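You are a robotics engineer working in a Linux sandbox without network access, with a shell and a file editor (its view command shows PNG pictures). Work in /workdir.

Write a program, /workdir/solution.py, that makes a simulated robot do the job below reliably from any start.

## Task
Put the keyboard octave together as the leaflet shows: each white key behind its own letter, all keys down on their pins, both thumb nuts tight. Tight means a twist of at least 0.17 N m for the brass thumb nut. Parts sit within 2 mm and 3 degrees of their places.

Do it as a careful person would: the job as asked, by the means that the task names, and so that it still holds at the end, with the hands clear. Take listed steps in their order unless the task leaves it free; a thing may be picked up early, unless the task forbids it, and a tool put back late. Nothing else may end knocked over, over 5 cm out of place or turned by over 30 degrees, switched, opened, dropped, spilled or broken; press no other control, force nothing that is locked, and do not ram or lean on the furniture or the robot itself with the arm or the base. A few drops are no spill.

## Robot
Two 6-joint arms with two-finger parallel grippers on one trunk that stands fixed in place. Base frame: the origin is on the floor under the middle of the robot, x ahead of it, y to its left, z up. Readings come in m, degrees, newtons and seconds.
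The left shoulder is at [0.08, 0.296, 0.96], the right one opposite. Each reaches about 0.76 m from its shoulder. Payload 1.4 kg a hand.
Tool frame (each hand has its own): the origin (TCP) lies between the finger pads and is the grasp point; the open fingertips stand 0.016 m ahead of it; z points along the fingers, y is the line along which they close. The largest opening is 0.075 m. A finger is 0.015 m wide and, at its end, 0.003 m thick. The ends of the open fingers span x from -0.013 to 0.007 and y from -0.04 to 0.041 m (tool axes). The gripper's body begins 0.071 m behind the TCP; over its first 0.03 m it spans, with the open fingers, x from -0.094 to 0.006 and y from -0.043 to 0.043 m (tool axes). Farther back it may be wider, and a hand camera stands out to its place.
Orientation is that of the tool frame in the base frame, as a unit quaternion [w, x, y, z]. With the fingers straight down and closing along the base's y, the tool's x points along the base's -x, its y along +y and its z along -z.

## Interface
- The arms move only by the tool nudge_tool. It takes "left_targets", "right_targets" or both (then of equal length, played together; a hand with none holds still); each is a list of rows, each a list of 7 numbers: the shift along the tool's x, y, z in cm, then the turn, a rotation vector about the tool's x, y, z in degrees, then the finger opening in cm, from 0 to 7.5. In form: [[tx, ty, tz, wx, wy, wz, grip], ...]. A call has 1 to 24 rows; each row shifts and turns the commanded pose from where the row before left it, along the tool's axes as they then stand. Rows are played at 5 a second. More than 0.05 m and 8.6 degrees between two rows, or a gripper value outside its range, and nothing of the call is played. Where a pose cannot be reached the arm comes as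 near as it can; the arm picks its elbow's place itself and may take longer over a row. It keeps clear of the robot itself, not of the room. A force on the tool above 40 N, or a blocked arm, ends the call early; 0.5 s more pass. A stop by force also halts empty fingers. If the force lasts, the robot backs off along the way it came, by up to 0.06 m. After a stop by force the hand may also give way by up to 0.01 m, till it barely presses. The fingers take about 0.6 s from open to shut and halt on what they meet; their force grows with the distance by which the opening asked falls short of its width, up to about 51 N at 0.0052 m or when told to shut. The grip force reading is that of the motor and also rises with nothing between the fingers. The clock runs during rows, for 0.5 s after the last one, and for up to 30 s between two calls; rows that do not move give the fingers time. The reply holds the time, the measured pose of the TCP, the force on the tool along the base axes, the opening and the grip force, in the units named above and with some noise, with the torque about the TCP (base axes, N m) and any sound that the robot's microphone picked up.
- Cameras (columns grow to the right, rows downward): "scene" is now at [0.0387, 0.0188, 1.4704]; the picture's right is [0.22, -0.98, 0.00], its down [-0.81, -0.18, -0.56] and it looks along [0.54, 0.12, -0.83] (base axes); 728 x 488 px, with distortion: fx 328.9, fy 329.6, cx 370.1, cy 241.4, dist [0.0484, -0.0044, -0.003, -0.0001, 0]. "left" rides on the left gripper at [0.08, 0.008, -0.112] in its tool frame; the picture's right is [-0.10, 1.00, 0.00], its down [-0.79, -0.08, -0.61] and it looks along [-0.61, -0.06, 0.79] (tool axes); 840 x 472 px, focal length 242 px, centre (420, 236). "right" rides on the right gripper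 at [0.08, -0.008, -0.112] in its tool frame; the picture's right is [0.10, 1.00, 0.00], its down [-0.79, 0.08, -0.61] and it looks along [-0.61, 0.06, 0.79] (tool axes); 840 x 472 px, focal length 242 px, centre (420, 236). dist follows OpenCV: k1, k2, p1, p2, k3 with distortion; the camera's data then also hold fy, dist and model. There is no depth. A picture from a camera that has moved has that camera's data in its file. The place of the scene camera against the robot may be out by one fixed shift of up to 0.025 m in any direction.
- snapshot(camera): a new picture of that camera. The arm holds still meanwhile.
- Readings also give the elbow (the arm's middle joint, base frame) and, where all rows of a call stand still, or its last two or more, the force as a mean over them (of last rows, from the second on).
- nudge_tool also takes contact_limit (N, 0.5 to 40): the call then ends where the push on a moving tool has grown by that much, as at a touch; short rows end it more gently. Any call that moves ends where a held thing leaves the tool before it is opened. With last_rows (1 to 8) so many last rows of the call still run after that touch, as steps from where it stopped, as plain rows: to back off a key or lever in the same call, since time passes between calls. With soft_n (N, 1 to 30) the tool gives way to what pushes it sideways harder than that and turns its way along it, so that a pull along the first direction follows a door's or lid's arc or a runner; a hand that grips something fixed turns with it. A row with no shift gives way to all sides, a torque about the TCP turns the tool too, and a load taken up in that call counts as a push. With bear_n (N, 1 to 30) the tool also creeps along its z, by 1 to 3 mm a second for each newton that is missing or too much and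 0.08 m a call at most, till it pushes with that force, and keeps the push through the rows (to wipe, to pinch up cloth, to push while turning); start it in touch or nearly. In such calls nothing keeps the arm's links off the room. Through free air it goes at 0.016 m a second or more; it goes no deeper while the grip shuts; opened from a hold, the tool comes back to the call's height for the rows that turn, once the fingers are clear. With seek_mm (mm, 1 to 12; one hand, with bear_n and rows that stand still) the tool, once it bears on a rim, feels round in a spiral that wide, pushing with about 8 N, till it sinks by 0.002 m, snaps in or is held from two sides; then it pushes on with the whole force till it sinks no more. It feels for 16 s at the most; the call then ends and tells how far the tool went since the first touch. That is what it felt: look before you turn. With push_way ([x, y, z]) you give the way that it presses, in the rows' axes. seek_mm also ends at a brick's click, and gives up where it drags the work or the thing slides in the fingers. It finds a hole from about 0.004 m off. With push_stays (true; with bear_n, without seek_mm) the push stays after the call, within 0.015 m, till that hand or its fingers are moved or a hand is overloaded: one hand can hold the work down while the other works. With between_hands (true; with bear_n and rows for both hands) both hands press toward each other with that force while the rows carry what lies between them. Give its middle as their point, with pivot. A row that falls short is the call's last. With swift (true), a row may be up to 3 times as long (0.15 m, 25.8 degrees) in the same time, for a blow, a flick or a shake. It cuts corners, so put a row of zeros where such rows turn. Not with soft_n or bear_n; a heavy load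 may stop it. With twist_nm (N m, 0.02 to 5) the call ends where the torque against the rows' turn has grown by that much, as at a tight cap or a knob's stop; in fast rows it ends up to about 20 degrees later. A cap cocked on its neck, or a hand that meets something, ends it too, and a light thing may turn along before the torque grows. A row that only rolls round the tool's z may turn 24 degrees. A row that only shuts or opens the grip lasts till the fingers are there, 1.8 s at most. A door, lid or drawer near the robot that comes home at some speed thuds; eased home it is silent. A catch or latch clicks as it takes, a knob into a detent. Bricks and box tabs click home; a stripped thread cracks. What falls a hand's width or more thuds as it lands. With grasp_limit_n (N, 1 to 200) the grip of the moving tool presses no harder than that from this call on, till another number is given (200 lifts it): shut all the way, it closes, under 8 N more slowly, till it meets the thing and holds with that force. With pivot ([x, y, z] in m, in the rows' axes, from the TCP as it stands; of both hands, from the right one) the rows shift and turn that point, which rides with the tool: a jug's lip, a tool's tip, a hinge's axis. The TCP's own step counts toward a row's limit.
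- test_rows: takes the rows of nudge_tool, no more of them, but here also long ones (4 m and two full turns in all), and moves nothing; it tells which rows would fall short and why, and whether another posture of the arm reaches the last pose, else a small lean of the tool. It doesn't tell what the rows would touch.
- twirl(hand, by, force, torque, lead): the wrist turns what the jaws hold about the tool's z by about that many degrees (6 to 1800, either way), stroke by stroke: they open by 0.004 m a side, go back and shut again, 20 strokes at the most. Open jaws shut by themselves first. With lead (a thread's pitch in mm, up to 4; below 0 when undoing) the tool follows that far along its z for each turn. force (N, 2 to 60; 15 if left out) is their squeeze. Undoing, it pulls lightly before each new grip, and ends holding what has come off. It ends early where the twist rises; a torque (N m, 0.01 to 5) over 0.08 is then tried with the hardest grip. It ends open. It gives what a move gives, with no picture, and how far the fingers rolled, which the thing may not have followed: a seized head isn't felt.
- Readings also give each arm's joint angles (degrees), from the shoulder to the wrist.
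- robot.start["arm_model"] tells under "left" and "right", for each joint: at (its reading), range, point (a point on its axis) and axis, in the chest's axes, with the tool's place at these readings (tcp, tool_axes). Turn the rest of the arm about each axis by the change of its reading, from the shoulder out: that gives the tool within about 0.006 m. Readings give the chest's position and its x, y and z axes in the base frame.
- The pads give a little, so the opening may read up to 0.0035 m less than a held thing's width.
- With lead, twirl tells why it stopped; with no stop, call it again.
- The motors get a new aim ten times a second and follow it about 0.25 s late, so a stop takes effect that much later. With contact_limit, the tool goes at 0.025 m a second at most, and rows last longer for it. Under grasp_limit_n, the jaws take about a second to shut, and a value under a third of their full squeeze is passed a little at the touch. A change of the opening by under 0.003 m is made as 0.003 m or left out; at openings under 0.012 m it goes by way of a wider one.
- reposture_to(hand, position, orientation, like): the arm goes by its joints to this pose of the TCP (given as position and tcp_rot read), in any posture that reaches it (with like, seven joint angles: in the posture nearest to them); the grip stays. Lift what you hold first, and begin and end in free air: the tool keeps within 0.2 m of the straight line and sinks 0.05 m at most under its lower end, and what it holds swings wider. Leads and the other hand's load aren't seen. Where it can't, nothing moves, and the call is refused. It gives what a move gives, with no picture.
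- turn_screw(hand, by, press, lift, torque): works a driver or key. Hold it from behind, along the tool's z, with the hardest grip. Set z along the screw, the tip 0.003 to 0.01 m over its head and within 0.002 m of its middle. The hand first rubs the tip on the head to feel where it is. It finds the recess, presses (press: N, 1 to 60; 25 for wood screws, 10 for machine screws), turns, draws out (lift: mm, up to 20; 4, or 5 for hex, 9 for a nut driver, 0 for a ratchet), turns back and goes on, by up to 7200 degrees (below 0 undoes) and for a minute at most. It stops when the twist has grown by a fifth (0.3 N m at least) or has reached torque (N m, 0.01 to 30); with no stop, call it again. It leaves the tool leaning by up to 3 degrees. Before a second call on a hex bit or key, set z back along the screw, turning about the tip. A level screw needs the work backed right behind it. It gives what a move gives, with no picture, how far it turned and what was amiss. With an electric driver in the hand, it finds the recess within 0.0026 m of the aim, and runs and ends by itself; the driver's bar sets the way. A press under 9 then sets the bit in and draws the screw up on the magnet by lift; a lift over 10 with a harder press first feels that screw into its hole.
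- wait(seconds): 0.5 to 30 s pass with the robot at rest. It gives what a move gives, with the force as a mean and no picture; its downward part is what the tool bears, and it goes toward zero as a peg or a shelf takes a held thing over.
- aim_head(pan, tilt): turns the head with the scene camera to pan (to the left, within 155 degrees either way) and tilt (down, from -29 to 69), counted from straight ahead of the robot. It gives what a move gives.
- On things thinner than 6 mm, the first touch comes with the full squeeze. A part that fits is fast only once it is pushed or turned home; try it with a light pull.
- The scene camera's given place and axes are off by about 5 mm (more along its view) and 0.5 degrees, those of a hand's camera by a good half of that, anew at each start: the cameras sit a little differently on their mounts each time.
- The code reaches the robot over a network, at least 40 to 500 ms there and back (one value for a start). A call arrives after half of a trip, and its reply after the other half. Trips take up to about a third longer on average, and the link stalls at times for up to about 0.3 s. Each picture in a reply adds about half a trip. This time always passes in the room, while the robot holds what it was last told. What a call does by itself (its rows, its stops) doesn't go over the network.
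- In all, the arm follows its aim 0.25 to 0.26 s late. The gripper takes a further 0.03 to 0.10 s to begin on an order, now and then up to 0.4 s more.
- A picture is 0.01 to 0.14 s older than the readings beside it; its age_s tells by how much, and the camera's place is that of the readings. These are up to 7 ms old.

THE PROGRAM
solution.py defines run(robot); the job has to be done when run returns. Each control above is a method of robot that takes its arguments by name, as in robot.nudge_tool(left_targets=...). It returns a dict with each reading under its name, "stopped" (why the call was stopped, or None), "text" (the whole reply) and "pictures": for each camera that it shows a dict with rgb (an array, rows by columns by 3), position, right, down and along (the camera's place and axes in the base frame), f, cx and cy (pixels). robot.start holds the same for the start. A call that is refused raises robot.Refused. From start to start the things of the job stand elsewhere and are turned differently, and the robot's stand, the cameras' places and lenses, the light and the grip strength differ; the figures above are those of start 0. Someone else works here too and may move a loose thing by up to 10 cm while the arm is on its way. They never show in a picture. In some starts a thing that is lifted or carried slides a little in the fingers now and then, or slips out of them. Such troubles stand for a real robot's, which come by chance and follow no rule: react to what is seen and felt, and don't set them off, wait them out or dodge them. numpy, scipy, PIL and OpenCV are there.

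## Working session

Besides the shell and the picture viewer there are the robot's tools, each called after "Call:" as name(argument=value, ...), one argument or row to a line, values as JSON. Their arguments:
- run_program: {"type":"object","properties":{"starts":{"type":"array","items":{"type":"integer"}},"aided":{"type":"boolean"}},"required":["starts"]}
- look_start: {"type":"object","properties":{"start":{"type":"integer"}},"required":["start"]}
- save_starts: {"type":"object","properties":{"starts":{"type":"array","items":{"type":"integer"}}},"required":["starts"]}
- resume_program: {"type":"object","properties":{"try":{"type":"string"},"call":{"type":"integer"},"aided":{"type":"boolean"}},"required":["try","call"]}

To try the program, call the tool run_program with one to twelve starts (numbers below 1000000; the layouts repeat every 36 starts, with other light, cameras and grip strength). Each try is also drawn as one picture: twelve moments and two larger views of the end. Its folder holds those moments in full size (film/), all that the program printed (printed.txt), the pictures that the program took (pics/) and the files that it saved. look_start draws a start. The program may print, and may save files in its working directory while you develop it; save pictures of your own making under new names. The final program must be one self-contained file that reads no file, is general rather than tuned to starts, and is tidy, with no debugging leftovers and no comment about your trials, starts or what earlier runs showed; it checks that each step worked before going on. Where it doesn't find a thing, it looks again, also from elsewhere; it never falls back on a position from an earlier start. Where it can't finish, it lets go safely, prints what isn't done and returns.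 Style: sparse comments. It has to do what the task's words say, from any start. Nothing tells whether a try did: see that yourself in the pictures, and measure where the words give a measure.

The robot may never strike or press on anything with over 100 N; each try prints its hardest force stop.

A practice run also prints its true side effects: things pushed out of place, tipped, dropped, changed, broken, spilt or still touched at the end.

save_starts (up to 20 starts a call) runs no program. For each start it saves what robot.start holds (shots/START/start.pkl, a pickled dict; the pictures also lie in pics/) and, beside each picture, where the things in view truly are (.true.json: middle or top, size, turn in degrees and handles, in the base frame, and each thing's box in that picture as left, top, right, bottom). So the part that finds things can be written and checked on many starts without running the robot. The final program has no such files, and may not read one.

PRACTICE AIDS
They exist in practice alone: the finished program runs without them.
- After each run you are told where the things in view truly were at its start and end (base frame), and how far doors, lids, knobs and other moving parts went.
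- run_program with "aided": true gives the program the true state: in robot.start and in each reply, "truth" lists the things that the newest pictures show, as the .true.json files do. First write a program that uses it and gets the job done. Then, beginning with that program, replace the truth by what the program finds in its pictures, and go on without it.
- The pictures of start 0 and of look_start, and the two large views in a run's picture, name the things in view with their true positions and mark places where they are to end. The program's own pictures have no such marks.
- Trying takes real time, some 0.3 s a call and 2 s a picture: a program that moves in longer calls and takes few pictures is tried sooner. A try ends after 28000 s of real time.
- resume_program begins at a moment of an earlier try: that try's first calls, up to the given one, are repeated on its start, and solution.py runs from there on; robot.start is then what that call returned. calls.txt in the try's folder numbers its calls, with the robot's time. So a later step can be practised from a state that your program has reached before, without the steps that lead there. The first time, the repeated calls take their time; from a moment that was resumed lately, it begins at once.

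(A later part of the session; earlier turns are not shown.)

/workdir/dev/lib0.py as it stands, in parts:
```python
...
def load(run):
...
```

Call:
run_program(
  starts=[46,47,48,49,50,51,52,53,54,55,56,57],
)

```text
start 46: the program ran to its end; ended at 2127 s after 1115 calls; force stops 0; side effects: none; picture: runs/036_start46/film.png
truly, at the start (base frame, m): red dot key middle [0.405, 0.194, 0.748], turned -98.0 degrees; orange dot key middle [0.628, 0.254, 0.748], turned -93.0 degrees; yellow dot key middle [0.476, 0.306, 0.748], turned -97.0 degrees; green dot key middle [0.422, 0.133, 0.748], turned -90.0 degrees; teal dot key middle [0.605, 0.202, 0.748], turned -89.0 degrees; blue dot key middle [0.614, 0.132, 0.748], turned -94.0 degrees; purple dot key middle [0.417, 0.253, 0.748], turned -94.0 degrees; black key middle [0.4, -0.204, 0.754], turned -90.0 degrees; black key middle [0.427, -0.246, 0.754], turned -91.0 degrees; black key middle [0.409, -0.285, 0.754], turned -79.0 degrees; black key middle [0.382, -0.332, 0.754], turned -88.0 degrees; black key middle [0.526, -0.411, 0.754], turned -110.0 degrees; cheek block middle [0.587, -0.189, 0.751], turned -87.0 degrees; cheek block middle [0.607, -0.24, 0.751], turned -88.0 degrees; stop rail middle [0.388, -0.064, 0.746], turned 105.0 degrees; brass thumb nut middle [0.501, -0.317, 0.747], turned -87.0 degrees
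truly, at the end (base frame, m): red dot key middle [0.465, 0.038, 0.773], turned -89.0 degrees; orange dot key middle [0.465, 0.014, 0.773], turned -90.0 degrees; yellow dot key middle [0.465, -0.009, 0.773], turned -90.0 degrees; green dot key middle [0.466, -0.033, 0.773], turned -90.0 degrees; teal dot key middle [0.466, -0.056, 0.773], turned -90.0 degrees; blue dot key middle [0.467, -0.08, 0.773], turned -89.0 degrees; purple dot key middle [0.467, -0.103, 0.773], turned -89.0 degrees; black key middle [0.489, 0.0, 0.779], turned -90.0 degrees; black key middle [0.49, -0.067, 0.779], turned -90.0 degrees; black key middle [0.49, -0.041, 0.779], turned -89.0 degrees; black key middle [0.488, 0.029, 0.779], turned -89.0 degrees; black key middle [0.49, -0.094, 0.779], turned -90.0 degrees; cheek block middle [0.469, 0.065, 0.772], turned -90.0 degrees; cheek block middle [0.472, -0.13, 0.772], turned -89.0 degrees; stop rail middle [0.53, -0.031, 0.788], turned 91.0 degrees; brass thumb nut middle [0.529, 0.066, 0.801], turned -30.0 degrees
Looking again: the right arm stopped (stopped in row 6 (right hand): the held thing left the tool; the commanded pose is now the measured one).
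Looking again: the thumb nut is not between the fingers.
The keyboard octave is together, and both thumb nuts are tight.

start 47: the program ran to its end; ended at 2595 s after 1398 calls; force stops 1, the hardest at 40 N; side effects: none; picture: runs/036_start47/film.png
truly, at the start (base frame, m): red dot key middle [0.463, 0.198, 0.748], turned -96.0 degrees; orange dot key middle [0.667, 0.264, 0.748], turned -83.0 degrees; yellow dot key middle [0.516, 0.321, 0.748], turned -95.0 degrees; green dot key middle [0.483, 0.15, 0.748], turned -91.0 degrees; teal dot key middle [0.677, 0.203, 0.748], turned -90.0 degrees; blue dot key middle [0.661, 0.133, 0.748], turned -102.0 degrees; purple dot key middle [0.46, 0.252, 0.748], turned -94.0 degrees; black key middle [0.459, -0.198, 0.754], turned -89.0 degrees; black key middle [0.458, -0.23, 0.754], turned -88.0 degrees; black key middle [0.461, -0.28, 0.754], turned -87.0 degrees; black key middle [0.571, -0.314, 0.754], turned -92.0 degrees; black key middle [0.489, -0.399, 0.754], turned -98.0 degrees; cheek block middle [0.617, -0.19, 0.751], turned -90.0 degrees; cheek block middle [0.667, -0.25, 0.751], turned -94.0 degrees; stop rail middle [0.423, -0.052, 0.746], turned -99.0 degrees; brass thumb nut middle [0.548, -0.255, 0.747], turned -107.0 degrees
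truly, at the end (base frame, m): red dot key middle [0.471, 0.04, 0.773], turned -88.0 degrees; orange dot key middle [0.472, 0.017, 0.773], turned -88.0 degrees; yellow dot key middle [0.473, -0.007, 0.773], turned -88.0 degrees; green dot key middle [0.473, -0.03, 0.773], turned -88.0 degrees; teal dot key middle [0.474, -0.053, 0.773], turned -88.0 degrees; blue dot key middle [0.474, -0.077, 0.773], turned -88.0 degrees; purple dot key middle [0.476, -0.1, 0.773], turned -88.0 degrees; black key middle [0.496, 0.003, 0.779], turned -88.0 degrees; black key middle [0.495, 0.032, 0.779], turned -88.0 degrees; black key middle [0.498, -0.038, 0.779], turned -88.0 degrees; black key middle [0.5, -0.091, 0.779], turned -88.0 degrees; black key middle [0.498, -0.064, 0.779], turned -88.0 degrees; cheek block middle [0.475, 0.067, 0.772], turned -88.0 degrees; cheek block middle [0.482, -0.128, 0.772], turned -88.0 degrees; stop rail middle [0.537, -0.028, 0.788], turned -88.0 degrees; brass thumb nut middle [0.535, 0.07, 0.801], turned -33.0 degrees
Looking again: the right arm stopped (stopped in row 1 (right hand): the force on the tool passed its limit at 40 N (the readings are from after the stop); the commanded pose is now the measured one).
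Looking again: the thumb nut is not between the fingers.
Looking again: the thumb nut is not on its seat.
Looking again: the thumb nut is not on its seat.
Looking again: the thumb nut is out of reach.
Looking again: the thumb nut is out of reach.
Looking again: the thumb nut is out of reach.
Looking again: the thumb nut is out of reach.
Looking again: the thumb nut is out of reach.
Looking again: the thumb nut is out of reach.
Looking again: the thumb nut is out of reach.
Looking again: the thumb nut is out of reach.
Stopped because the thumb nut is out of reach. Not done: right thumb nut.

start 48: the program ran to its end; ended at 2007 s after 1069 calls; force stops 0; side effects: none; picture: runs/036_start48/film.png
truly, at the start (base frame, m): red dot key middle [0.33, 0.193, 0.748], turned -90.0 degrees; orange dot key middle [0.521, 0.273, 0.748], turned -110.0 degrees; yellow dot key middle [0.312, 0.31, 0.748], turned -102.0 degrees; green dot key middle [0.336, 0.151, 0.748], turned -88.0 degrees; teal dot key middle [0.517, 0.18, 0.748], turned -89.0 degrees; blue dot key middle [0.51, 0.123, 0.748], turned -96.0 degrees; purple dot key middle [0.341, 0.238, 0.748], turned -85.0 degrees; black key middle [0.294, -0.199, 0.754], turned -85.0 degrees; black key middle [0.285, -0.245, 0.754], turned -97.0 degrees; black key middle [0.304, -0.296, 0.754], turned -90.0 degrees; black key middle [0.311, -0.324, 0.754], turned -90.0 degrees; black key middle [0.361, -0.381, 0.754], turned -114.0 degrees; cheek block middle [0.649, -0.328, 0.751], turned -73.0 degrees; cheek block middle [0.501, -0.244, 0.751], turned -96.0 degrees; stop rail middle [0.282, -0.01, 0.746], turned -94.0 degrees; brass thumb nut middle [0.419, -0.299, 0.747], turned -94.0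 degrees
truly, at the end (base frame, m): red dot key middle [0.461, 0.04, 0.773], turned -92.0 degrees; orange dot key middle [0.46, 0.017, 0.773], turned -92.0 degrees; yellow dot key middle [0.459, -0.007, 0.773], turned -92.0 degrees; green dot key middle [0.458, -0.03, 0.773], turned -93.0 degrees; teal dot key middle [0.458, -0.054, 0.773], turned -93.0 degrees; blue dot key middle [0.456, -0.077, 0.773], turned -92.0 degrees; purple dot key middle [0.455, -0.101, 0.773], turned -92.0 degrees; black key middle [0.481, -0.04, 0.779], turned -93.0 degrees; black key middle [0.48, -0.092, 0.779], turned -93.0 degrees; black key middle [0.483, 0.001, 0.779], turned -92.0 degrees; black key middle [0.481, -0.066, 0.779], turned -93.0 degrees; black key middle [0.485, 0.03, 0.779], turned -92.0 degrees; cheek block middle [0.459, -0.127, 0.772], turned -93.0 degrees; cheek block middle [0.468, 0.067, 0.772], turned -92.0 degrees; stop rail middle [0.523, -0.033, 0.788], turned -93.0 degrees; brass thumb nut middle [0.527, 0.065, 0.801], turned -14.0 degrees
Looking again: the right arm stopped (out of reach).
The keyboard octave is together, and both thumb nuts are tight.

start 49: the program ran to its end; ended at 1935 s after 1093 calls; force stops 0; side effects: none; picture: runs/036_start49/film.png
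truly, at the start (base frame, m): red dot key middle [0.483, 0.188, 0.748], turned -89.0 degrees; orange dot key middle [0.659, 0.288, 0.748], turned -103.0 degrees; yellow dot key middle [0.493, 0.3, 0.748], turned -100.0 degrees; green dot key middle [0.502, 0.131, 0.748], turned -92.0 degrees; teal dot key middle [0.658, 0.192, 0.748], turned -95.0 degrees; blue dot key middle [0.673, 0.134, 0.748], turned -90.0 degrees; purple dot key middle [0.459, 0.246, 0.748], turned -87.0 degrees; black key middle [0.449, -0.201, 0.754], turned -94.0 degrees; black key middle [0.461, -0.238, 0.754], turned -90.0 degrees; black key middle [0.458, -0.289, 0.754], turned -85.0 degrees; black key middle [0.458, -0.332, 0.754], turned -87.0 degrees; black key middle [0.491, -0.416, 0.754], turned -80.0 degrees; cheek block middle [0.604, -0.201, 0.751], turned -71.0 degrees; cheek block middle [0.682, -0.288, 0.751], turned -97.0 degrees; stop rail middle [0.471, -0.06, 0.746], turned -95.0 degrees; brass thumb nut middle [0.547, -0.314, 0.747], turned -92.0 degrees
truly, at the end (base frame, m): red dot key middle [0.468, 0.041, 0.773], turned -87.0 degrees; orange dot key middle [0.469, 0.018, 0.773], turned -88.0 degrees; yellow dot key middle [0.47, -0.006, 0.773], turned -88.0 degrees; green dot key middle [0.471, -0.028, 0.773], turned -88.0 degrees; teal dot key middle [0.471, -0.053, 0.773], turned -88.0 degrees; blue dot key middle [0.472, -0.076, 0.773], turned -88.0 degrees; purple dot key middle [0.473, -0.099, 0.773], turned -88.0 degrees; black key middle [0.493, 0.034, 0.779], turned -88.0 degrees; black key middle [0.496, -0.063, 0.779], turned -88.0 degrees; black key middle [0.493, 0.004, 0.779], turned -88.0 degrees; black key middle [0.495, -0.037, 0.779],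 turned -89.0 degrees; black key middle [0.497, -0.089, 0.779], turned -87.0 degrees; cheek block middle [0.472, 0.068, 0.772], turned -88.0 degrees; cheek block middle [0.48, -0.126, 0.772], turned -88.0 degrees; stop rail middle [0.536, -0.026, 0.788], turned -88.0 degrees; brass thumb nut middle [0.532, 0.071, 0.801], turned -86.0 degrees
The keyboard octave is together, and both thumb nuts are tight.

start 50: the program ran to its end; ended at 1824 s after 916 calls; force stops 0; side effects: none; picture: runs/036_start50/film.png
truly, at the start (base frame, m): red dot key middle [0.43, 0.243, 0.748], turned -90.0 degrees; orange dot key middle [0.62, 0.303, 0.748], turned -98.0 degrees; yellow dot key middle [0.473, 0.371, 0.748], turned -88.0 degrees; green dot key middle [0.411, 0.192, 0.748], turned -87.0 degrees; teal dot key middle [0.669, 0.24, 0.748], turned -90.0 degrees; blue dot key middle [0.61, 0.17, 0.748], turned -87.0 degrees; purple dot key middle [0.411, 0.311, 0.748], turned -93.0 degrees; black key middle [0.383, -0.132, 0.754], turned -60.0 degrees; black key middle [0.431, -0.186, 0.754], turned -92.0 degrees; black key middle [0.437, -0.226, 0.754], turned -98.0 degrees; black key middle [0.414, -0.266, 0.754], turned -87.0 degrees; black key middle [0.447, -0.356, 0.754], turned -71.0 degrees; cheek block middle [0.737, -0.345, 0.751], turned 32.0 degrees; cheek block middle [0.576, -0.193, 0.751], turned -55.0 degrees; stop rail middle [0.377, 0.039, 0.746], turned -110.0 degrees; brass thumb nut middle [0.521, -0.302, 0.747], turned -118.0 degrees
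truly, at the end (base frame, m): red dot key middle [0.461, 0.09, 0.773], turned -91.0 degrees; orange dot key middle [0.461, 0.067, 0.773], turned -92.0 degrees; yellow dot key middle [0.459, 0.044, 0.773], turned -91.0 degrees; green dot key middle [0.459, 0.02, 0.773], turned -91.0 degrees; teal dot key middle [0.459, -0.004, 0.773], turned -91.0 degrees; blue dot key middle [0.458, -0.027, 0.773], turned -92.0 degrees; purple dot key middle [0.458, -0.05, 0.773], turned -92.0 degrees; black key middle [0.485, 0.081, 0.779], turned -92.0 degrees; black key middle [0.483, 0.011, 0.779], turned -91.0 degrees; black key middle [0.482, -0.015, 0.779], turned -91.0 degrees; black key middle [0.483, 0.052, 0.779], turned -91.0 degrees; black key middle [0.482, -0.042, 0.779], turned -92.0 degrees; cheek block middle [0.461, -0.078, 0.772], turned 89.0 degrees; cheek block middle [0.467, 0.117, 0.772], turned -92.0 degrees; stop rail middle [0.525, 0.019, 0.788], turned -92.0 degrees; brass thumb nut middle [0.527, 0.116, 0.801], turned -123.0 degrees
Looking again: the thumb nut is not where it was.
The keyboard octave is together, and both thumb nuts are tight.

start 51: the program ran to its end; ended at 1820 s after 923 calls; force stops 0; side effects: none; picture: runs/036_start51/film.png
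truly, at the start (base frame, m): red dot key middle [0.458, 0.301, 0.748], turned -87.0 degrees; orange dot key middle [0.715, 0.352, 0.748], turned -86.0 degrees; yellow dot key middle [0.502, 0.403, 0.748], turned -79.0 degrees; green dot key middle [0.47, 0.235, 0.748], turned -85.0 degrees; teal dot key middle [0.652, 0.302, 0.748], turned -92.0 degrees; blue dot key middle [0.651, 0.231, 0.748], turned -100.0 degrees; purple dot key middle [0.48, 0.346, 0.748], turned -90.0 degrees; black key middle [0.491, -0.104, 0.754], turned -85.0 degrees; black key middle [0.478, -0.146, 0.754], turned -85.0 degrees; black key middle [0.477, -0.192, 0.754], turned -92.0 degrees; black key middle [0.469, -0.232, 0.754], turned -85.0 degrees; black key middle [0.486, -0.27, 0.754], turned -84.0 degrees; cheek block middle [0.558, -0.327, 0.751], turned -91.0 degrees; cheek block middle [0.639, -0.107, 0.751], turned -102.0 degrees; stop rail middle [0.417, 0.038, 0.746], turned -98.0 degrees; brass thumb nut middle [0.586, -0.23, 0.747], turned -53.0 degrees
truly, at the end (base frame, m): red dot key middle [0.442, 0.139, 0.773], turned -88.0 degrees; orange dot key middle [0.443, 0.115, 0.773], turned -88.0 degrees; yellow dot key middle [0.444, 0.091, 0.773], turned -88.0 degrees; green dot key middle [0.444, 0.068, 0.773], turned -88.0 degrees; teal dot key middle [0.445, 0.045, 0.773], turned -88.0 degrees; blue dot key middle [0.446, 0.021, 0.773], turned -88.0 degrees; purple dot key middle [0.447, -0.002, 0.773], turned -88.0 degrees; black key middle [0.471, 0.007, 0.779], turned -88.0 degrees; black key middle [0.469, 0.06, 0.779], turned -88.0 degrees; black key middle [0.468, 0.101, 0.779], turned -87.0 degrees; black key middle [0.466, 0.131, 0.779], turned -88.0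 degrees; black key middle [0.47, 0.034, 0.779], turned -88.0 degrees; cheek block middle [0.446, 0.166, 0.772], turned 92.0 degrees; cheek block middle [0.453, -0.029, 0.772], turned -88.0 degrees; stop rail middle [0.509, 0.07, 0.788], turned -88.0 degrees; brass thumb nut middle [0.506, 0.168, 0.801], turned -29.0 degrees
Looking again: the left arm stopped (stopped in row 6 (left hand): the held thing left the tool; the commanded pose is now the measured one).
Looking again: the frame is not where it was.
Looking again: the thumb nut is not on its seat.
Looking again: the thumb nut is not on its seat.
Looking again: the thumb nut is out of reach.
Looking again: the thumb nut is out of reach.
Looking again: the thumb nut is out of reach.
Looking again: the thumb nut is out of reach.
Looking again: the thumb nut is out of reach.
Looking again: the thumb nut is out of reach.
Stopped because the thumb nut is out of reach. Not done: right thumb nut.

start 52: the program ran to its end; ended at 2125 s after 754 calls; force stops 0; side effects: key frame tipped; key c on the floor; key d on the floor; key e on the floor; key f on the floor; key g on the floor; picture: runs/036_start52/film.png
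truly, at the start (base frame, m): red dot key middle [0.47, 0.296, 0.748], turned -87.0 degrees; orange dot key middle [0.671, 0.391, 0.748], turned -111.0 degrees; yellow dot key middle [0.496, 0.409, 0.748], turned -88.0 degrees; green dot key middle [0.473, 0.245, 0.748], turned -93.0 degrees; teal dot key middle [0.65, 0.289, 0.748], turned -93.0 degrees; blue dot key middle [0.652, 0.239, 0.748], turned -92.0 degrees; purple dot key middle [0.459, 0.353, 0.748], turned -83.0 degrees; black key middle [0.435, -0.102, 0.754], turned -85.0 degrees; black key middle [0.502, -0.146, 0.754], turned -90.0 degrees; black key middle [0.463, -0.187, 0.754], turned -90.0 degrees; black key middle [0.443, -0.225, 0.754], turned -86.0 degrees; black key middle [0.511, -0.311, 0.754], turned -104.0 degrees; cheek block middle [0.705, -0.253, 0.751], turned 10.0 degrees; cheek block middle [0.638, -0.091, 0.751], turned -89.0 degrees; stop rail middle [0.429, 0.041, 0.746], turned 118.0 degrees; brass thumb nut middle [0.563, -0.217, 0.747], turned -74.0 degrees
truly, at the end (base frame, m): orange dot key middle [0.405, -0.111, 0.014], turned 155.0 degrees; green dot key middle [0.478, -0.14, 0.012], turned 26.0 degrees; purple dot key middle [0.61, -0.009, 0.008], turned -87.0 degrees; black key middle [0.506, -0.144, 0.754], turned -90.0 degrees; black key middle [0.463, -0.187, 0.754], turned -90.0 degrees; black key middle [0.43, -0.071, 0.754], turned -91.0 degrees; black key middle [0.511, -0.311, 0.754], turned -104.0 degrees; cheek block middle [0.705, -0.253, 0.751], turned 10.0 degrees; cheek block middle [0.638, -0.091, 0.751], turned -89.0 degrees; stop rail middle [0.615, 0.331, 0.746], turned 180.0 degrees; brass thumb nut middle [0.563, -0.217, 0.747], turned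 -74.0 degrees; brass thumb nut middle [0.63, -0.24, 0.747], turned 154.0 degrees; green thread spool middle [0.42, -0.455, 0.761], turned -90.0 degrees; plum pincushion middle [0.445, -0.528, 0.755], turned -90.0 degrees; red thread spool middle [0.42, -0.39, 0.761], turned -90.0 degrees
Looking again: the frame is not where it was.
Looking again: the frame is not where it was.
Looking again: the frame is not where it was.
Looking again: the frame is not where it was.
Looking again: the frame is not where it was.
Looking again: the frame is not where it was.
Looking again: the frame is not where it was.
Looking again: the frame is not where it was.
Stopped because the frame is not where it was. Not done: black key D sharp, black key F sharp, black key G sharp, black key A sharp, left cheek block, right cheek block, stop rail, left thumb nut, right thumb nut.

start 53: the program ran to its end; ended at 1841 s after 1033 calls; force stops 0; side effects: none; picture: runs/036_start53/film.png
truly, at the start (base frame, m): red dot key middle [0.327, 0.241, 0.748], turned -100.0 degrees; orange dot key middle [0.612, 0.309, 0.748], turned -94.0 degrees; yellow dot key middle [0.396, 0.349, 0.748], turned -87.0 degrees; green dot key middle [0.33, 0.19, 0.748], turned -90.0 degrees; teal dot key middle [0.513, 0.24, 0.748], turned -88.0 degrees; blue dot key middle [0.505, 0.178, 0.748], turned -88.0 degrees; purple dot key middle [0.34, 0.306, 0.748], turned -89.0 degrees; black key middle [0.304, -0.122, 0.754], turned -86.0 degrees; black key middle [0.309, -0.18, 0.754], turned -95.0 degrees; black key middle [0.309, -0.227, 0.754], turned -104.0 degrees; black key middle [0.349, -0.272, 0.754], turned -89.0 degrees; black key middle [0.333, -0.368, 0.754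], turned -85.0 degrees; cheek block middle [0.465, -0.197, 0.751], turned -112.0 degrees; cheek block middle [0.566, -0.378, 0.751], turned -84.0 degrees; stop rail middle [0.276, 0.051, 0.746], turned 109.0 degrees; brass thumb nut middle [0.443, -0.306, 0.747], turned -98.0 degrees
truly, at the end (base frame, m): red dot key middle [0.451, 0.092, 0.773], turned -90.0 degrees; orange dot key middle [0.45, 0.068, 0.773], turned -90.0 degrees; yellow dot key middle [0.451, 0.045, 0.773], turned -89.0 degrees; green dot key middle [0.451, 0.021, 0.773], turned -90.0 degrees; teal dot key middle [0.451, -0.002, 0.773], turned -90.0 degrees; blue dot key middle [0.451, -0.026, 0.773], turned -90.0 degrees; purple dot key middle [0.45, -0.049, 0.773], turned -90.0 degrees; black key middle [0.474, 0.083, 0.779], turned -90.0 degrees; black key middle [0.475, -0.014, 0.779], turned -90.0 degrees; black key middle [0.475, 0.012, 0.779], turned -90.0 degrees; black key middle [0.475, -0.04, 0.779], turned -90.0 degrees; black key middle [0.474, 0.054, 0.779], turned -89.0 degrees; cheek block middle [0.455, 0.118, 0.772], turned -90.0 degrees; cheek block middle [0.456, -0.076, 0.772], turned -90.0 degrees; stop rail middle [0.516, 0.022, 0.788], turned 90.0 degrees; brass thumb nut middle [0.516, 0.119, 0.801], turned -20.0 degrees
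The keyboard octave is together, and both thumb nuts are tight.

start 54: the program ran to its end; ended at 2182 s after 1174 calls; force stops 0; side effects: none; picture: runs/036_start54/film.png
truly, at the start (base frame, m): red dot key middle [0.354, 0.336, 0.748], turned -86.0 degrees; orange dot key middle [0.562, 0.396, 0.748], turned -90.0 degrees; yellow dot key middle [0.426, 0.451, 0.748], turned -83.0 degrees; green dot key middle [0.38, 0.29, 0.748], turned -90.0 degrees; teal dot key middle [0.57, 0.345, 0.748], turned -98.0 degrees; blue dot key middle [0.551, 0.27, 0.748], turned -86.0 degrees; purple dot key middle [0.389, 0.391, 0.748], turned -94.0 degrees; black key middle [0.39, -0.037, 0.754], turned -69.0 degrees; black key middle [0.353, -0.092, 0.754], turned -101.0 degrees; black key middle [0.361, -0.131, 0.754], turned -90.0 degrees; black key middle [0.425, -0.17, 0.754], turned -101.0 degrees; black key middle [0.388, -0.263, 0.754], turned -113.0 degrees; cheek block middle [0.577, -0.048, 0.751], turned -87.0 degrees; cheek block middle [0.619, -0.194, 0.751], turned 162.0 degrees; stop rail middle [0.355, 0.147, 0.746], turned -79.0 degrees; brass thumb nut middle [0.467, -0.226, 0.747], turned -102.0 degrees
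truly, at the end (base frame, m): red dot key middle [0.438, 0.192, 0.773], turned -93.0 degrees; orange dot key middle [0.436, 0.168, 0.773], turned -94.0 degrees; yellow dot key middle [0.434, 0.145, 0.773], turned -94.0 degrees; green dot key middle [0.433, 0.121, 0.773], turned -94.0 degrees; teal dot key middle [0.431, 0.098, 0.773], turned -94.0 degrees; blue dot key middle [0.43, 0.074, 0.773], turned -94.0 degrees; purple dot key middle [0.428, 0.051, 0.773], turned -94.0 degrees; black key middle [0.455, 0.085, 0.779], turned -94.0 degrees; black key middle [0.461, 0.182, 0.779], turned -94.0 degrees; black key middle [0.459, 0.152, 0.779], turned -93.0 degrees; black key middle [0.454, 0.058, 0.779], turned -94.0 degrees; black key middle [0.456, 0.111, 0.779], turned -93.0 degrees; cheek block middle [0.444, 0.219, 0.772], turned -94.0 degrees; cheek block middle [0.431, 0.024, 0.772], turned 86.0 degrees; stop rail middle [0.498, 0.118, 0.788], turned -94.0 degrees; brass thumb nut middle [0.504, 0.215, 0.801], turned -107.0 degrees
Looking again: the left arm stopped (stopped in row 7 (left hand): the held thing left the tool; the commanded pose is now the measured one).
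Looking again: the stop rail sits badly in the fingers.
Looking again: the thumb nut is not between the fingers.
The keyboard octave is together, and both thumb nuts are tight.

start 55: the program ran to its end; ended at 1827 s after 983 calls; force stops 0; side effects: none; picture: runs/036_start55/film.png
truly, at the start (base frame, m): red dot key middle [0.378, 0.144, 0.748], turned -94.0 degrees; orange dot key middle [0.576, 0.194, 0.748], turned -93.0 degrees; yellow dot key middle [0.409, 0.266, 0.748], turned -88.0 degrees; green dot key middle [0.362, 0.081, 0.748], turned -90.0 degrees; teal dot key middle [0.562, 0.136, 0.748], turned -83.0 degrees; blue dot key middle [0.549, 0.071, 0.748], turned -92.0 degrees; purple dot key middle [0.394, 0.211, 0.748], turned -95.0 degrees; black key middle [0.364, -0.226, 0.754], turned -97.0 degrees; black key middle [0.388, -0.288, 0.754], turned -79.0 degrees; black key middle [0.341, -0.334, 0.754], turned -84.0 degrees; black key middle [0.354, -0.383, 0.754], turned -89.0 degrees; black key middle [0.491, -0.484, 0.754], turned -84.0 degrees; cheek block middle [0.536, -0.265, 0.751], turned -94.0 degrees; cheek block middle [0.593, -0.33, 0.751], turned -80.0 degrees; stop rail middle [0.309, -0.077, 0.746], turned -86.0 degrees; brass thumb nut middle [0.551, -0.432, 0.747], turned -83.0 degrees
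truly, at the end (base frame, m): red dot key middle [0.452, -0.012, 0.773], turned -89.0 degrees; orange dot key middle [0.452, -0.036, 0.773], turned -89.0 degrees; yellow dot key middle [0.453, -0.059, 0.773], turned -88.0 degrees; green dot key middle [0.454, -0.082, 0.773], turned -89.0 degrees; teal dot key middle [0.454, -0.106, 0.773], turned -88.0 degrees; blue dot key middle [0.455, -0.129, 0.773], turned -89.0 degrees; purple dot key middle [0.455, -0.153, 0.773], turned -89.0 degrees; black key middle [0.478, -0.091, 0.779], turned -89.0 degrees; black key middle [0.478, -0.117, 0.779], turned -89.0 degrees; black key middle [0.475, -0.02, 0.779], turned -88.0 degrees; black key middle [0.477, -0.05, 0.779], turned -89.0 degrees; black key middle [0.479, -0.143, 0.779], turned -89.0 degrees; cheek block middle [0.457, 0.015, 0.772], turned -89.0 degrees; cheek block middle [0.46, -0.18, 0.772], turned -89.0 degrees; stop rail middle [0.518, -0.081, 0.788], turned -88.0 degrees; brass thumb nut middle [0.521, -0.179, 0.801], turned -81.0 degrees
The keyboard octave is together, and both thumb nuts are tight.

start 56: the program ran to its end; ended at 1830 s after 968 calls; force stops 0; side effects: none; picture: runs/036_start56/film.png
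truly, at the start (base frame, m): red dot key middle [0.393, 0.291, 0.748], turned -98.0 degrees; orange dot key middle [0.578, 0.36, 0.748], turned -87.0 degrees; yellow dot key middle [0.416, 0.413, 0.748], turned -83.0 degrees; green dot key middle [0.371, 0.226, 0.748], turned -88.0 degrees; teal dot key middle [0.563, 0.296, 0.748], turned -87.0 degrees; blue dot key middle [0.554, 0.228, 0.748], turned -88.0 degrees; purple dot key middle [0.358, 0.353, 0.748], turned -86.0 degrees; black key middle [0.345, -0.102, 0.754], turned -95.0 degrees; black key middle [0.386, -0.142, 0.754], turned -97.0 degrees; black key middle [0.382, -0.195, 0.754], turned -91.0 degrees; black key middle [0.397, -0.239, 0.754], turned -90.0 degrees; black key middle [0.476, -0.321, 0.754], turned -97.0 degrees; cheek block middle [0.533, -0.104, 0.751], turned -100.0 degrees; cheek block middle [0.644, -0.263, 0.751], turned -154.0 degrees; stop rail middle [0.33, 0.04, 0.746], turned 73.0 degrees; brass thumb nut middle [0.479, -0.272, 0.747], turned -84.0 degrees
truly, at the end (base frame, m): red dot key middle [0.482, 0.139, 0.773], turned -91.0 degrees; orange dot key middle [0.481, 0.115, 0.773], turned -92.0 degrees; yellow dot key middle [0.481, 0.092, 0.773], turned -92.0 degrees; green dot key middle [0.48, 0.068, 0.773], turned -92.0 degrees; teal dot key middle [0.48, 0.045, 0.773], turned -91.0 degrees; blue dot key middle [0.479, 0.021, 0.773], turned -92.0 degrees; purple dot key middle [0.478, -0.001, 0.773], turned -92.0 degrees; black key middle [0.505, 0.13, 0.779], turned -92.0 degrees; black key middle [0.504, 0.059, 0.779], turned -92.0 degrees; black key middle [0.504, 0.1, 0.779], turned -92.0 degrees; black key middle [0.502, 0.033, 0.779], turned -92.0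 degrees; black key middle [0.502, 0.006, 0.779], turned -92.0 degrees; cheek block middle [0.487, 0.166, 0.772], turned -92.0 degrees; cheek block middle [0.482, -0.028, 0.772], turned -92.0 degrees; stop rail middle [0.544, 0.066, 0.788], turned 88.0 degrees; brass thumb nut middle [0.542, -0.031, 0.801], turned -50.0 degrees
Looking again: the cheek block is not where it was.
The keyboard octave is together, and both thumb nuts are tight.

start 57: the program ran to its end; ended at 2175 s after 1039 calls; force stops 0; side effects: none; picture: runs/036_start57/film.png
truly, at the start (base frame, m): red dot key middle [0.477, 0.285, 0.748], turned -92.0 degrees; orange dot key middle [0.743, 0.356, 0.748], turned -109.0 degrees; yellow dot key middle [0.51, 0.396, 0.748], turned -85.0 degrees; green dot key middle [0.484, 0.221, 0.748], turned -86.0 degrees; teal dot key middle [0.662, 0.293, 0.748], turned -90.0 degrees; blue dot key middle [0.662, 0.221, 0.748], turned -90.0 degrees; purple dot key middle [0.454, 0.336, 0.748], turned -93.0 degrees; black key middle [0.472, -0.096, 0.754], turned -88.0 degrees; black key middle [0.462, -0.148, 0.754], turned -96.0 degrees; black key middle [0.453, -0.191, 0.754], turned -90.0 degrees; black key middle [0.461, -0.224, 0.754], turned -90.0 degrees; black key middle [0.596, -0.338, 0.754], turned -113.0 degrees; cheek block middle [0.449, 0.087, 0.751], turned 15.0 degrees; cheek block middle [0.661, -0.137, 0.751], turned 37.0 degrees; stop rail middle [0.38, -0.015, 0.746], turned 94.0 degrees; brass thumb nut middle [0.574, -0.186, 0.747], turned -80.0 degrees
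truly, at the end (base frame, m): red dot key middle [0.518, 0.146, 0.773], turned -92.0 degrees; orange dot key middle [0.518, 0.123, 0.773], turned -92.0 degrees; yellow dot key middle [0.517, 0.099, 0.773], turned -92.0 degrees; green dot key middle [0.515, 0.076, 0.773], turned -92.0 degrees; teal dot key middle [0.514, 0.053, 0.773], turned -92.0 degrees; blue dot key middle [0.514, 0.029, 0.773], turned -92.0 degrees; purple dot key middle [0.513, 0.006, 0.773], turned -92.0 degrees; black key middle [0.541, 0.107, 0.779], turned -92.0 degrees; black key middle [0.541, 0.137, 0.779], turned -91.0 degrees; black key middle [0.539, 0.066, 0.779], turned -92.0 degrees; black key middle [0.539, 0.04, 0.779], turned -92.0 degrees; black key middle [0.538, 0.014, 0.779], turned -92.0 degrees; cheek block middle [0.524, 0.174, 0.772], turned 88.0 degrees; cheek block middle [0.518, -0.021, 0.772], turned 88.0 degrees; stop rail middle [0.383, 0.083, 0.746], turned 95.0 degrees; brass thumb nut middle [0.574, -0.186, 0.747], turned -80.0 degrees
Looking again: something lies where the cheek block was to go.
Looking again: something lies where the cheek block was to go.
Stopped because a step doesn't come to an end. Not done: stop rail, left thumb nut, right thumb nut.
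```

```bash
cd /workdir; cat dev/sh.py dev/sh2.py dev/off.py; ls runs/036_start52 | head; head -5 runs/036_start52/calls.txt; wc -l runs/036_start52/calls.txt
```

```text
import sys,glob,cv2,numpy as np
exec(open('/workdir/dev/dv.py').read())
a=sys.argv[1].split('.'); d=glob.glob('/workdir/runs/%03d_start%s'%(int(a[0]),a[1] if a[1:] else '*'))[0]; sc=float(sys.argv[2]); ims=[]
for a in sys.argv[3:]:
    for f in sorted(glob.glob(d+'/'+a)):
        if f.endswith('json'): continue
        im=cv2.imread(f)
        if '/pics/' in f and 'scene' not in f: im=im[::-1,::-1].copy()
        im=cv2.resize(im,None,fx=sc,fy=sc,interpolation=cv2.INTER_AREA if sc<1 else cv2.INTER_CUBIC); cv2.putText(im,os.path.basename(f)[:-4],(4,14),0,.5,(255,0,255),1); ims.append(im)
sheet(ims)
import sys,glob,cv2,numpy as np,os
exec(open('/workdir/dev/dv.py').read())
a=sys.argv[1].split('.'); d=glob.glob('/workdir/runs/%03d_start%s'%(int(a[0]),a[1] if a[1:] else '*'))[0]
box=[int(v) for v in sys.argv[2].split(',')]; ims=[]
for n in sys.argv[3:]:
    f=glob.glob(d+'/pics/%03d_*.png'%int(n))[0]; im=cv2.imread(f)
    if 'scene' in f: im=cv2.resize(im[box[1]:box[3],box[0]:box[2]],(500,330),interpolation=cv2.INTER_CUBIC)
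    else: im=cv2.resize(im[::-1,::-1][90:420,170:670].copy(),(500,330))
    cv2.putText(im,os.path.basename(f)[:-4],(4,14),0,.5,(255,0,255),1); ims.append(im)
while len(ims)%3: ims.append(ims[0]*0)
cv2.imwrite('/tmp/a.png',np.vstack([np.hstack(ims[i:i+3]) for i in range(0,len(ims),3)]))
exec(open('/workdir/dev/main.py').read())
import json
def pic(run,name):
    f=rundir(run)+'/pics/'+name; p=json.load(open(f+'.json')); p['rgb']=cv2.imread(f+'.png')[:,:,::-1].copy(); return p
calls.txt
film
film.png
pics
printed.txt
solution.py
1 1.0 s reposture_to
2 2.2 s reposture_to
3 6.8 s nudge_tool
4 12.2 s nudge_tool
5 12.8 s snapshot
754 runs/036_start52/calls.txt
```

View /workdir/runs/036_start52/film.png

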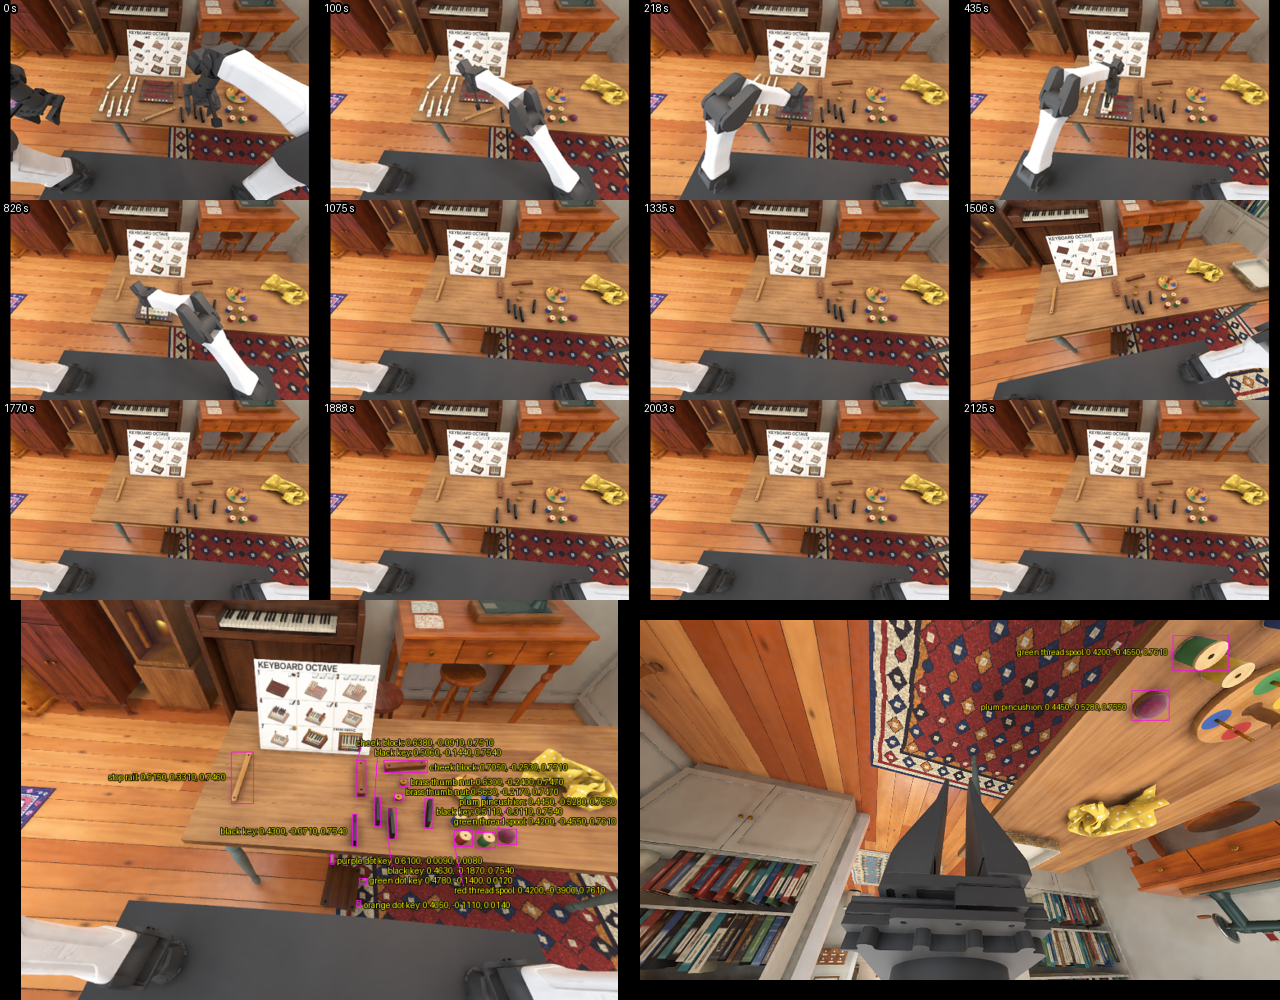

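```bash
cd /workdir && awk '$2>740 && $2<960' runs/036_start52/calls.txt | tr '\n' ';' | cut -c1-4000; echo; ls runs/036_start52/pics/*.png | sed 's/.*\///' | awk -F_ '$1>400 && $1<600' | tr '\n' ' '
```

```text
335 741.8 s nudge_tool;336 743.5 s nudge_tool;337 746.1 s nudge_tool;338 748.2 s nudge_tool;339 748.7 s snapshot;340 751.7 s nudge_tool;341 752.2 s snapshot;342 755.3 s nudge_tool;343 757.5 s nudge_tool;344 758.9 s nudge_tool;345 762.2 s nudge_tool;346 764.8 s nudge_tool;347 766.8 s nudge_tool;348 767.2 s snapshot;349 772.1 s nudge_tool;350 776.1 s nudge_tool;351 781.2 s nudge_tool;352 781.8 s snapshot;353 785.3 s nudge_tool;354 785.8 s snapshot;355 788.6 s nudge_tool;356 790.0 s nudge_tool;357 791.5 s nudge_tool;358 793.2 s nudge_tool;359 795.7 s nudge_tool;360 796.2 s snapshot;361 802.1 s nudge_tool;362 802.6 s snapshot;363 806.0 s nudge_tool;364 806.5 s snapshot;365 809.3 s nudge_tool;366 811.6 s nudge_tool;367 813.8 s nudge_tool;368 815.8 s nudge_tool;369 816.3 s snapshot;370 819.5 s nudge_tool;371 821.7 s nudge_tool;372 822.2 s snapshot;373 826.2 s nudge_tool;374 827.8 s nudge_tool;375 829.5 s nudge_tool;376 831.1 s nudge_tool;377 832.9 s nudge_tool;378 834.6 s nudge_tool;379 836.2 s nudge_tool;380 836.7 s snapshot;381 840.6 s nudge_tool;382 842.4 s nudge_tool;383 844.0 s nudge_tool;384 845.7 s nudge_tool;385 847.3 s nudge_tool;386 848.9 s nudge_tool;387 850.5 s nudge_tool;388 851.0 s snapshot;389 854.8 s nudge_tool;390 856.3 s nudge_tool;391 858.0 s nudge_tool;392 859.6 s nudge_tool;393 861.3 s nudge_tool;394 863.0 s nudge_tool;395 864.6 s nudge_tool;396 865.2 s snapshot;397 869.5 s nudge_tool;398 872.7 s nudge_tool;399 873.2 s snapshot;400 877.0 s nudge_tool;401 878.6 s nudge_tool;402 880.3 s nudge_tool;403 881.9 s nudge_tool;404 883.6 s nudge_tool;405 885.3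 s nudge_tool;406 886.9 s nudge_tool;407 887.4 s snapshot;408 891.1 s nudge_tool;409 893.0 s nudge_tool;410 894.6 s nudge_tool;411 896.2 s nudge_tool;412 898.0 s nudge_tool;413 899.6 s nudge_tool;414 901.2 s nudge_tool;415 901.8 s snapshot;416 905.6 s nudge_tool;417 907.2 s nudge_tool;418 908.9 s nudge_tool;419 910.6 s nudge_tool;420 912.2 s nudge_tool;421 913.9 s nudge_tool;422 915.5 s nudge_tool;423 916.0 s snapshot;424 920.2 s nudge_tool;425 923.5 s nudge_tool;426 924.0 s snapshot;427 927.7 s nudge_tool;428 929.3 s nudge_tool;429 930.9 s nudge_tool;430 932.5 s nudge_tool;431 934.2 s nudge_tool;432 936.0 s nudge_tool;433 938.1 s nudge_tool;434 938.5 s snapshot;435 942.5 s nudge_tool;436 944.1 s nudge_tool;437 946.0 s nudge_tool;438 947.8 s nudge_tool;439 949.6 s nudge_tool;440 951.4 s nudge_tool;441 953.2 s nudge_tool;442 953.7 s snapshot;443 957.7 s nudge_tool;444 959.3 s nudge_tool;

402_right.png 404_right.png 406_right.png 411_right.png 414_right.png 423_right.png 431_right.png 439_right.png 443_right.png 451_right.png 459_right.png 467_right.png 471_right.png 479_right.png 487_right.png 495_right.png 499_right.png 507_right.png 515_right.png 523_right.png 527_right.png 535_right.png 538_right.png 547_scene.png 549_scene.png 551_scene.png 554_left.png 558_right.png 560_right.png 564_right.png 567_right.png 570_right.png 578_scene.png 580_scene.png 582_scene.png 585_left.png 589_right.png 591_right.png 597_right.png 
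```

```bash
cd /workdir && cat runs/036_start52/pics/402_right.json; echo; ls runs/036_start52/pics/*.png | sed 's/.*\///' | awk -F_ '$1>280 && $1<410' | tr '\n' ' '; echo; grep snapshot runs/036_start52/calls.txt | awk '$1>280 && $1<560 {printf "%s:%s ", $1,$2}'
```

```text
{"position": [0.2901, -0.2388, 0.8311], "right": [-0.0978, 0.9948, -0.031], "down": [0.1952, 0.0498, 0.9795], "along": [0.9758, 0.0897, -0.199], "f": 242.1, "cx": 420.0, "cy": 236.0, "age_s": 0.123}
281_left.png 283_left.png 288_left.png 290_left.png 292_left.png 302_left.png 304_left.png 307_left.png 310_left.png 312_left.png 318_left.png 320_left.png 322_left.png 326_left.png 328_left.png 331_left.png 336_left.png 342_left.png 345_left.png 350_left.png 352_left.png 355_left.png 363_left.png 365_left.png 369_left.png 372_left.png 374_left.png 380_left.png 382_left.png 389_left.png 394_right.png 396_right.png 402_right.png 404_right.png 406_right.png 
282:643.1 284:646.1 288:653.8 290:660.4 293:665.7 297:672.9 303:681.4 306:687.0 311:696.4 313:700.3 315:704.3 323:717.9 325:724.0 329:730.7 332:736.1 334:739.7 339:748.7 341:752.2 348:767.2 352:781.8 354:785.8 360:796.2 362:802.6 364:806.5 369:816.3 372:822.2 380:836.7 388:851.0 396:865.2 399:873.2 407:887.4 415:901.8 423:916.0 426:924.0 434:938.5 442:953.7 450:968.9 453:977.3 461:991.6 469:1006.1 477:1020.2 480:1028.3 488:1043.7 491:1055.5 499:1075.2 501:1092.2 503:1108.4 506:1131.6 510:1154.8 512:1158.9 516:1166.3 518:1172.7 521:1184.0 529:1203.3 531:1219.7 533:1237.3 536:1260.1 540:1283.2 542:1287.3 548:1297.7 550:1303.8 553:1314.9 
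```

```bash
cd /workdir && python dev/sh2.py 36.52 200,150,500,350 389 394 396 402 404 406 411 414 423 431 443 459
```

```text
(no output)
```

View /tmp/a.png

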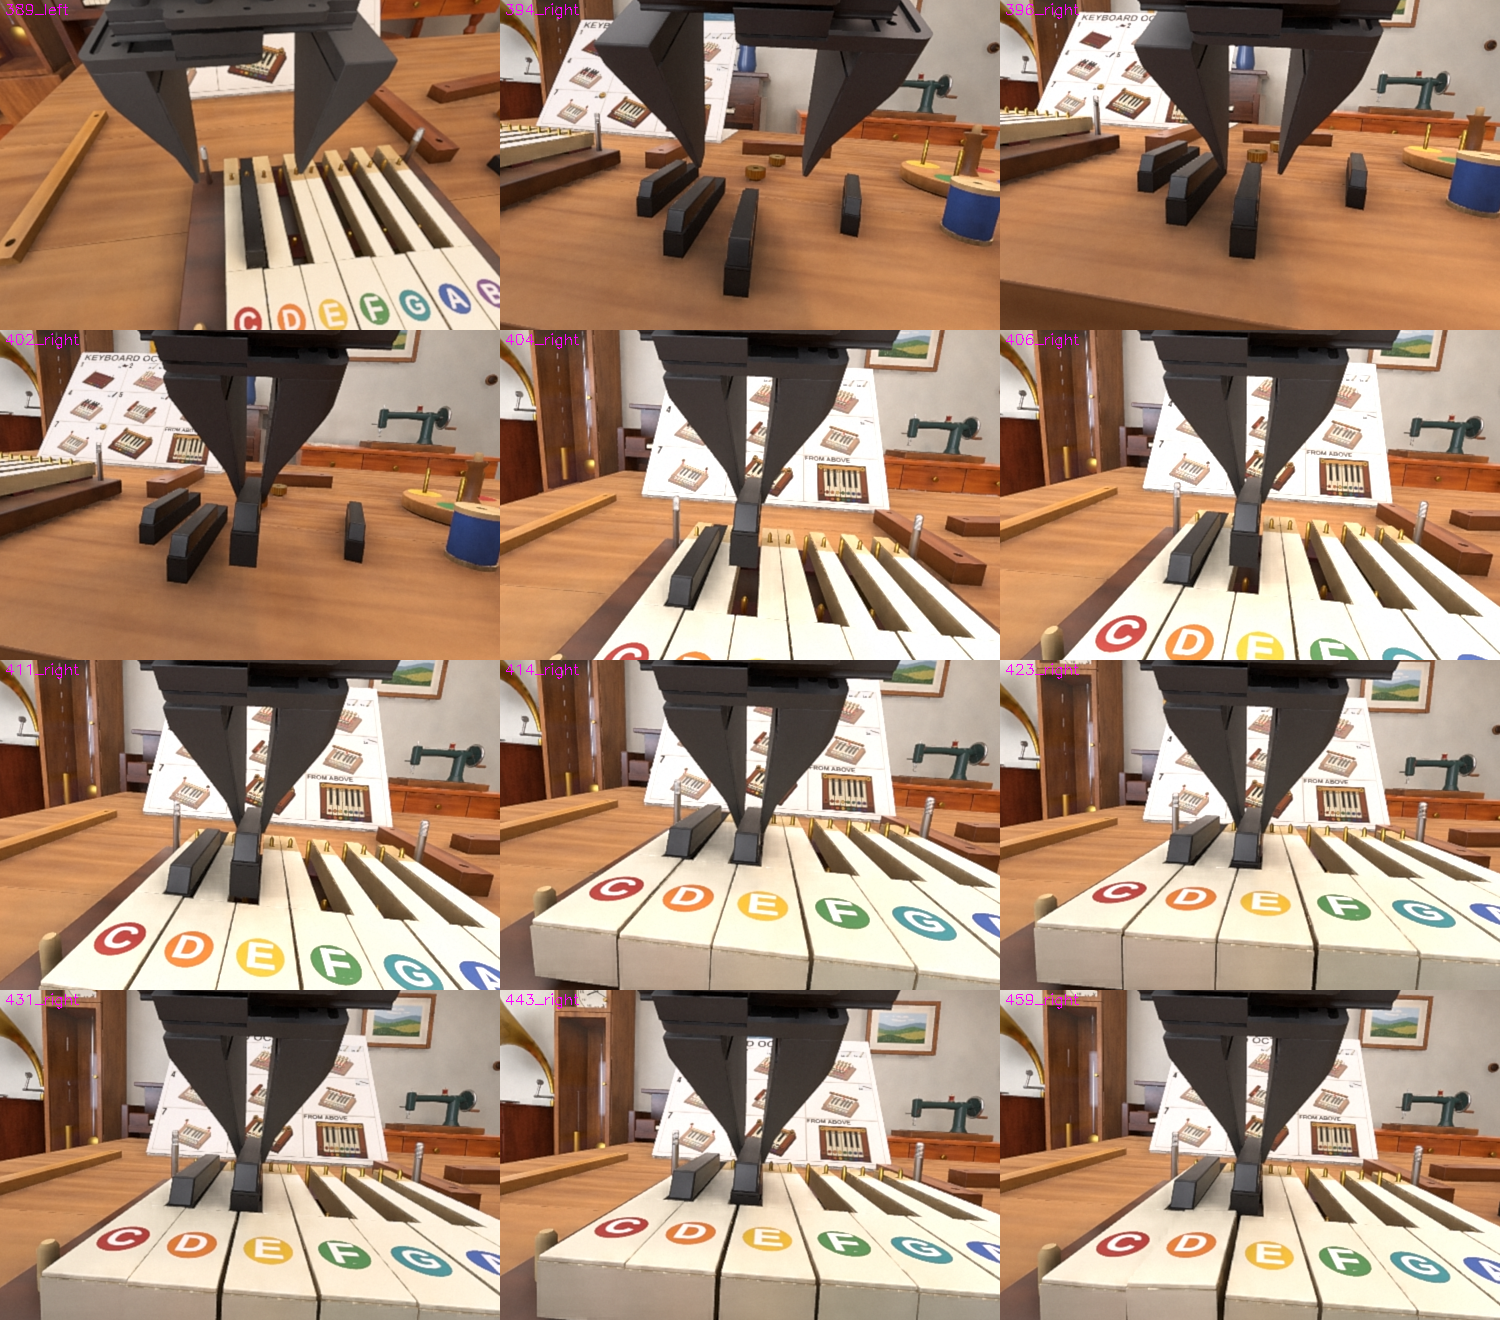

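```bash
cd /workdir && python dev/sh.py 36.52 0.58 'pics/411_r*' 'pics/414_r*' 'pics/423_r*' 'pics/439_r*' 'pics/467_r*' 'pics/487_r*' 'pics/499_r*' 'pics/515_r*' 'pics/523_r*' 'pics/527_r*' 'pics/535_r*' 'pics/538_r*'; for n in 404 406 411 414 423 431 439 443 451 459 467 471 479 487 495 499 507 515 523 527 535 538; do echo -n "$n "; python -c "
import json,numpy as np;p=json.load(open('runs/036_start52/pics/${n}_right.json'));print(p['position'],p['along'])"; done
```

```text
404 [0.3587, 0.1023, 0.867] [0.9827, -0.0008, -0.1849]
406 [0.3594, 0.1016, 0.8551] [0.9833, 0.0048, -0.1816]
411 [0.3593, 0.101, 0.847] [0.9825, 0.004, -0.186]
414 [0.36, 0.0994, 0.8282] [0.9833, 0.0087, -0.1817]
423 [0.3481, 0.0999, 0.823] [0.994, 0.0078, -0.1095]
431 [0.3383, 0.0996, 0.8279] [0.9949, 0.0122, -0.1001]
439 [0.3319, 0.0967, 0.8299] [0.9954, 0.029, -0.0921]
443 [0.3306, 0.0961, 0.8213] [0.9964, 0.0384, -0.0757]
451 [0.3245, 0.0966, 0.8293] [0.9943, 0.0198, -0.1052]
459 [0.3155, 0.0968, 0.8303] [0.9943, 0.0085, -0.1055]
467 [0.3066, 0.0966, 0.8312] [0.9944, -0.0021, -0.1048]
471 [0.3043, 0.0979, 0.8231] [0.9975, -0.0042, -0.0704]
479 [0.2977, 0.0956, 0.8303] [0.9953, -0.0001, -0.0971]
487 [0.2908, 0.0937, 0.8312] [0.9963, -0.0016, -0.0866]
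495 [0.2796, 0.091, 0.8317] [0.9954, 0.0087, -0.0953]
499 [0.2765, 0.0916, 0.818] [0.9988, 0.0125, -0.048]
507 [0.2682, 0.0933, 0.8267] [0.9962, -0.0137, -0.0855]
515 [0.2568, 0.0932, 0.8281] [0.9953, -0.0309, -0.0923]
523 [0.2452, 0.094, 0.8279] [0.9946, -0.052, -0.0895]
527 [0.2403, 0.0975, 0.815] [0.997, -0.0708, -0.0321]
535 [0.2254, 0.0943, 0.8279] [0.9958, -0.0421, -0.0811]
538 [0.2686, -0.2402, 0.8191] [0.9852, 0.0941, -0.1433]
```

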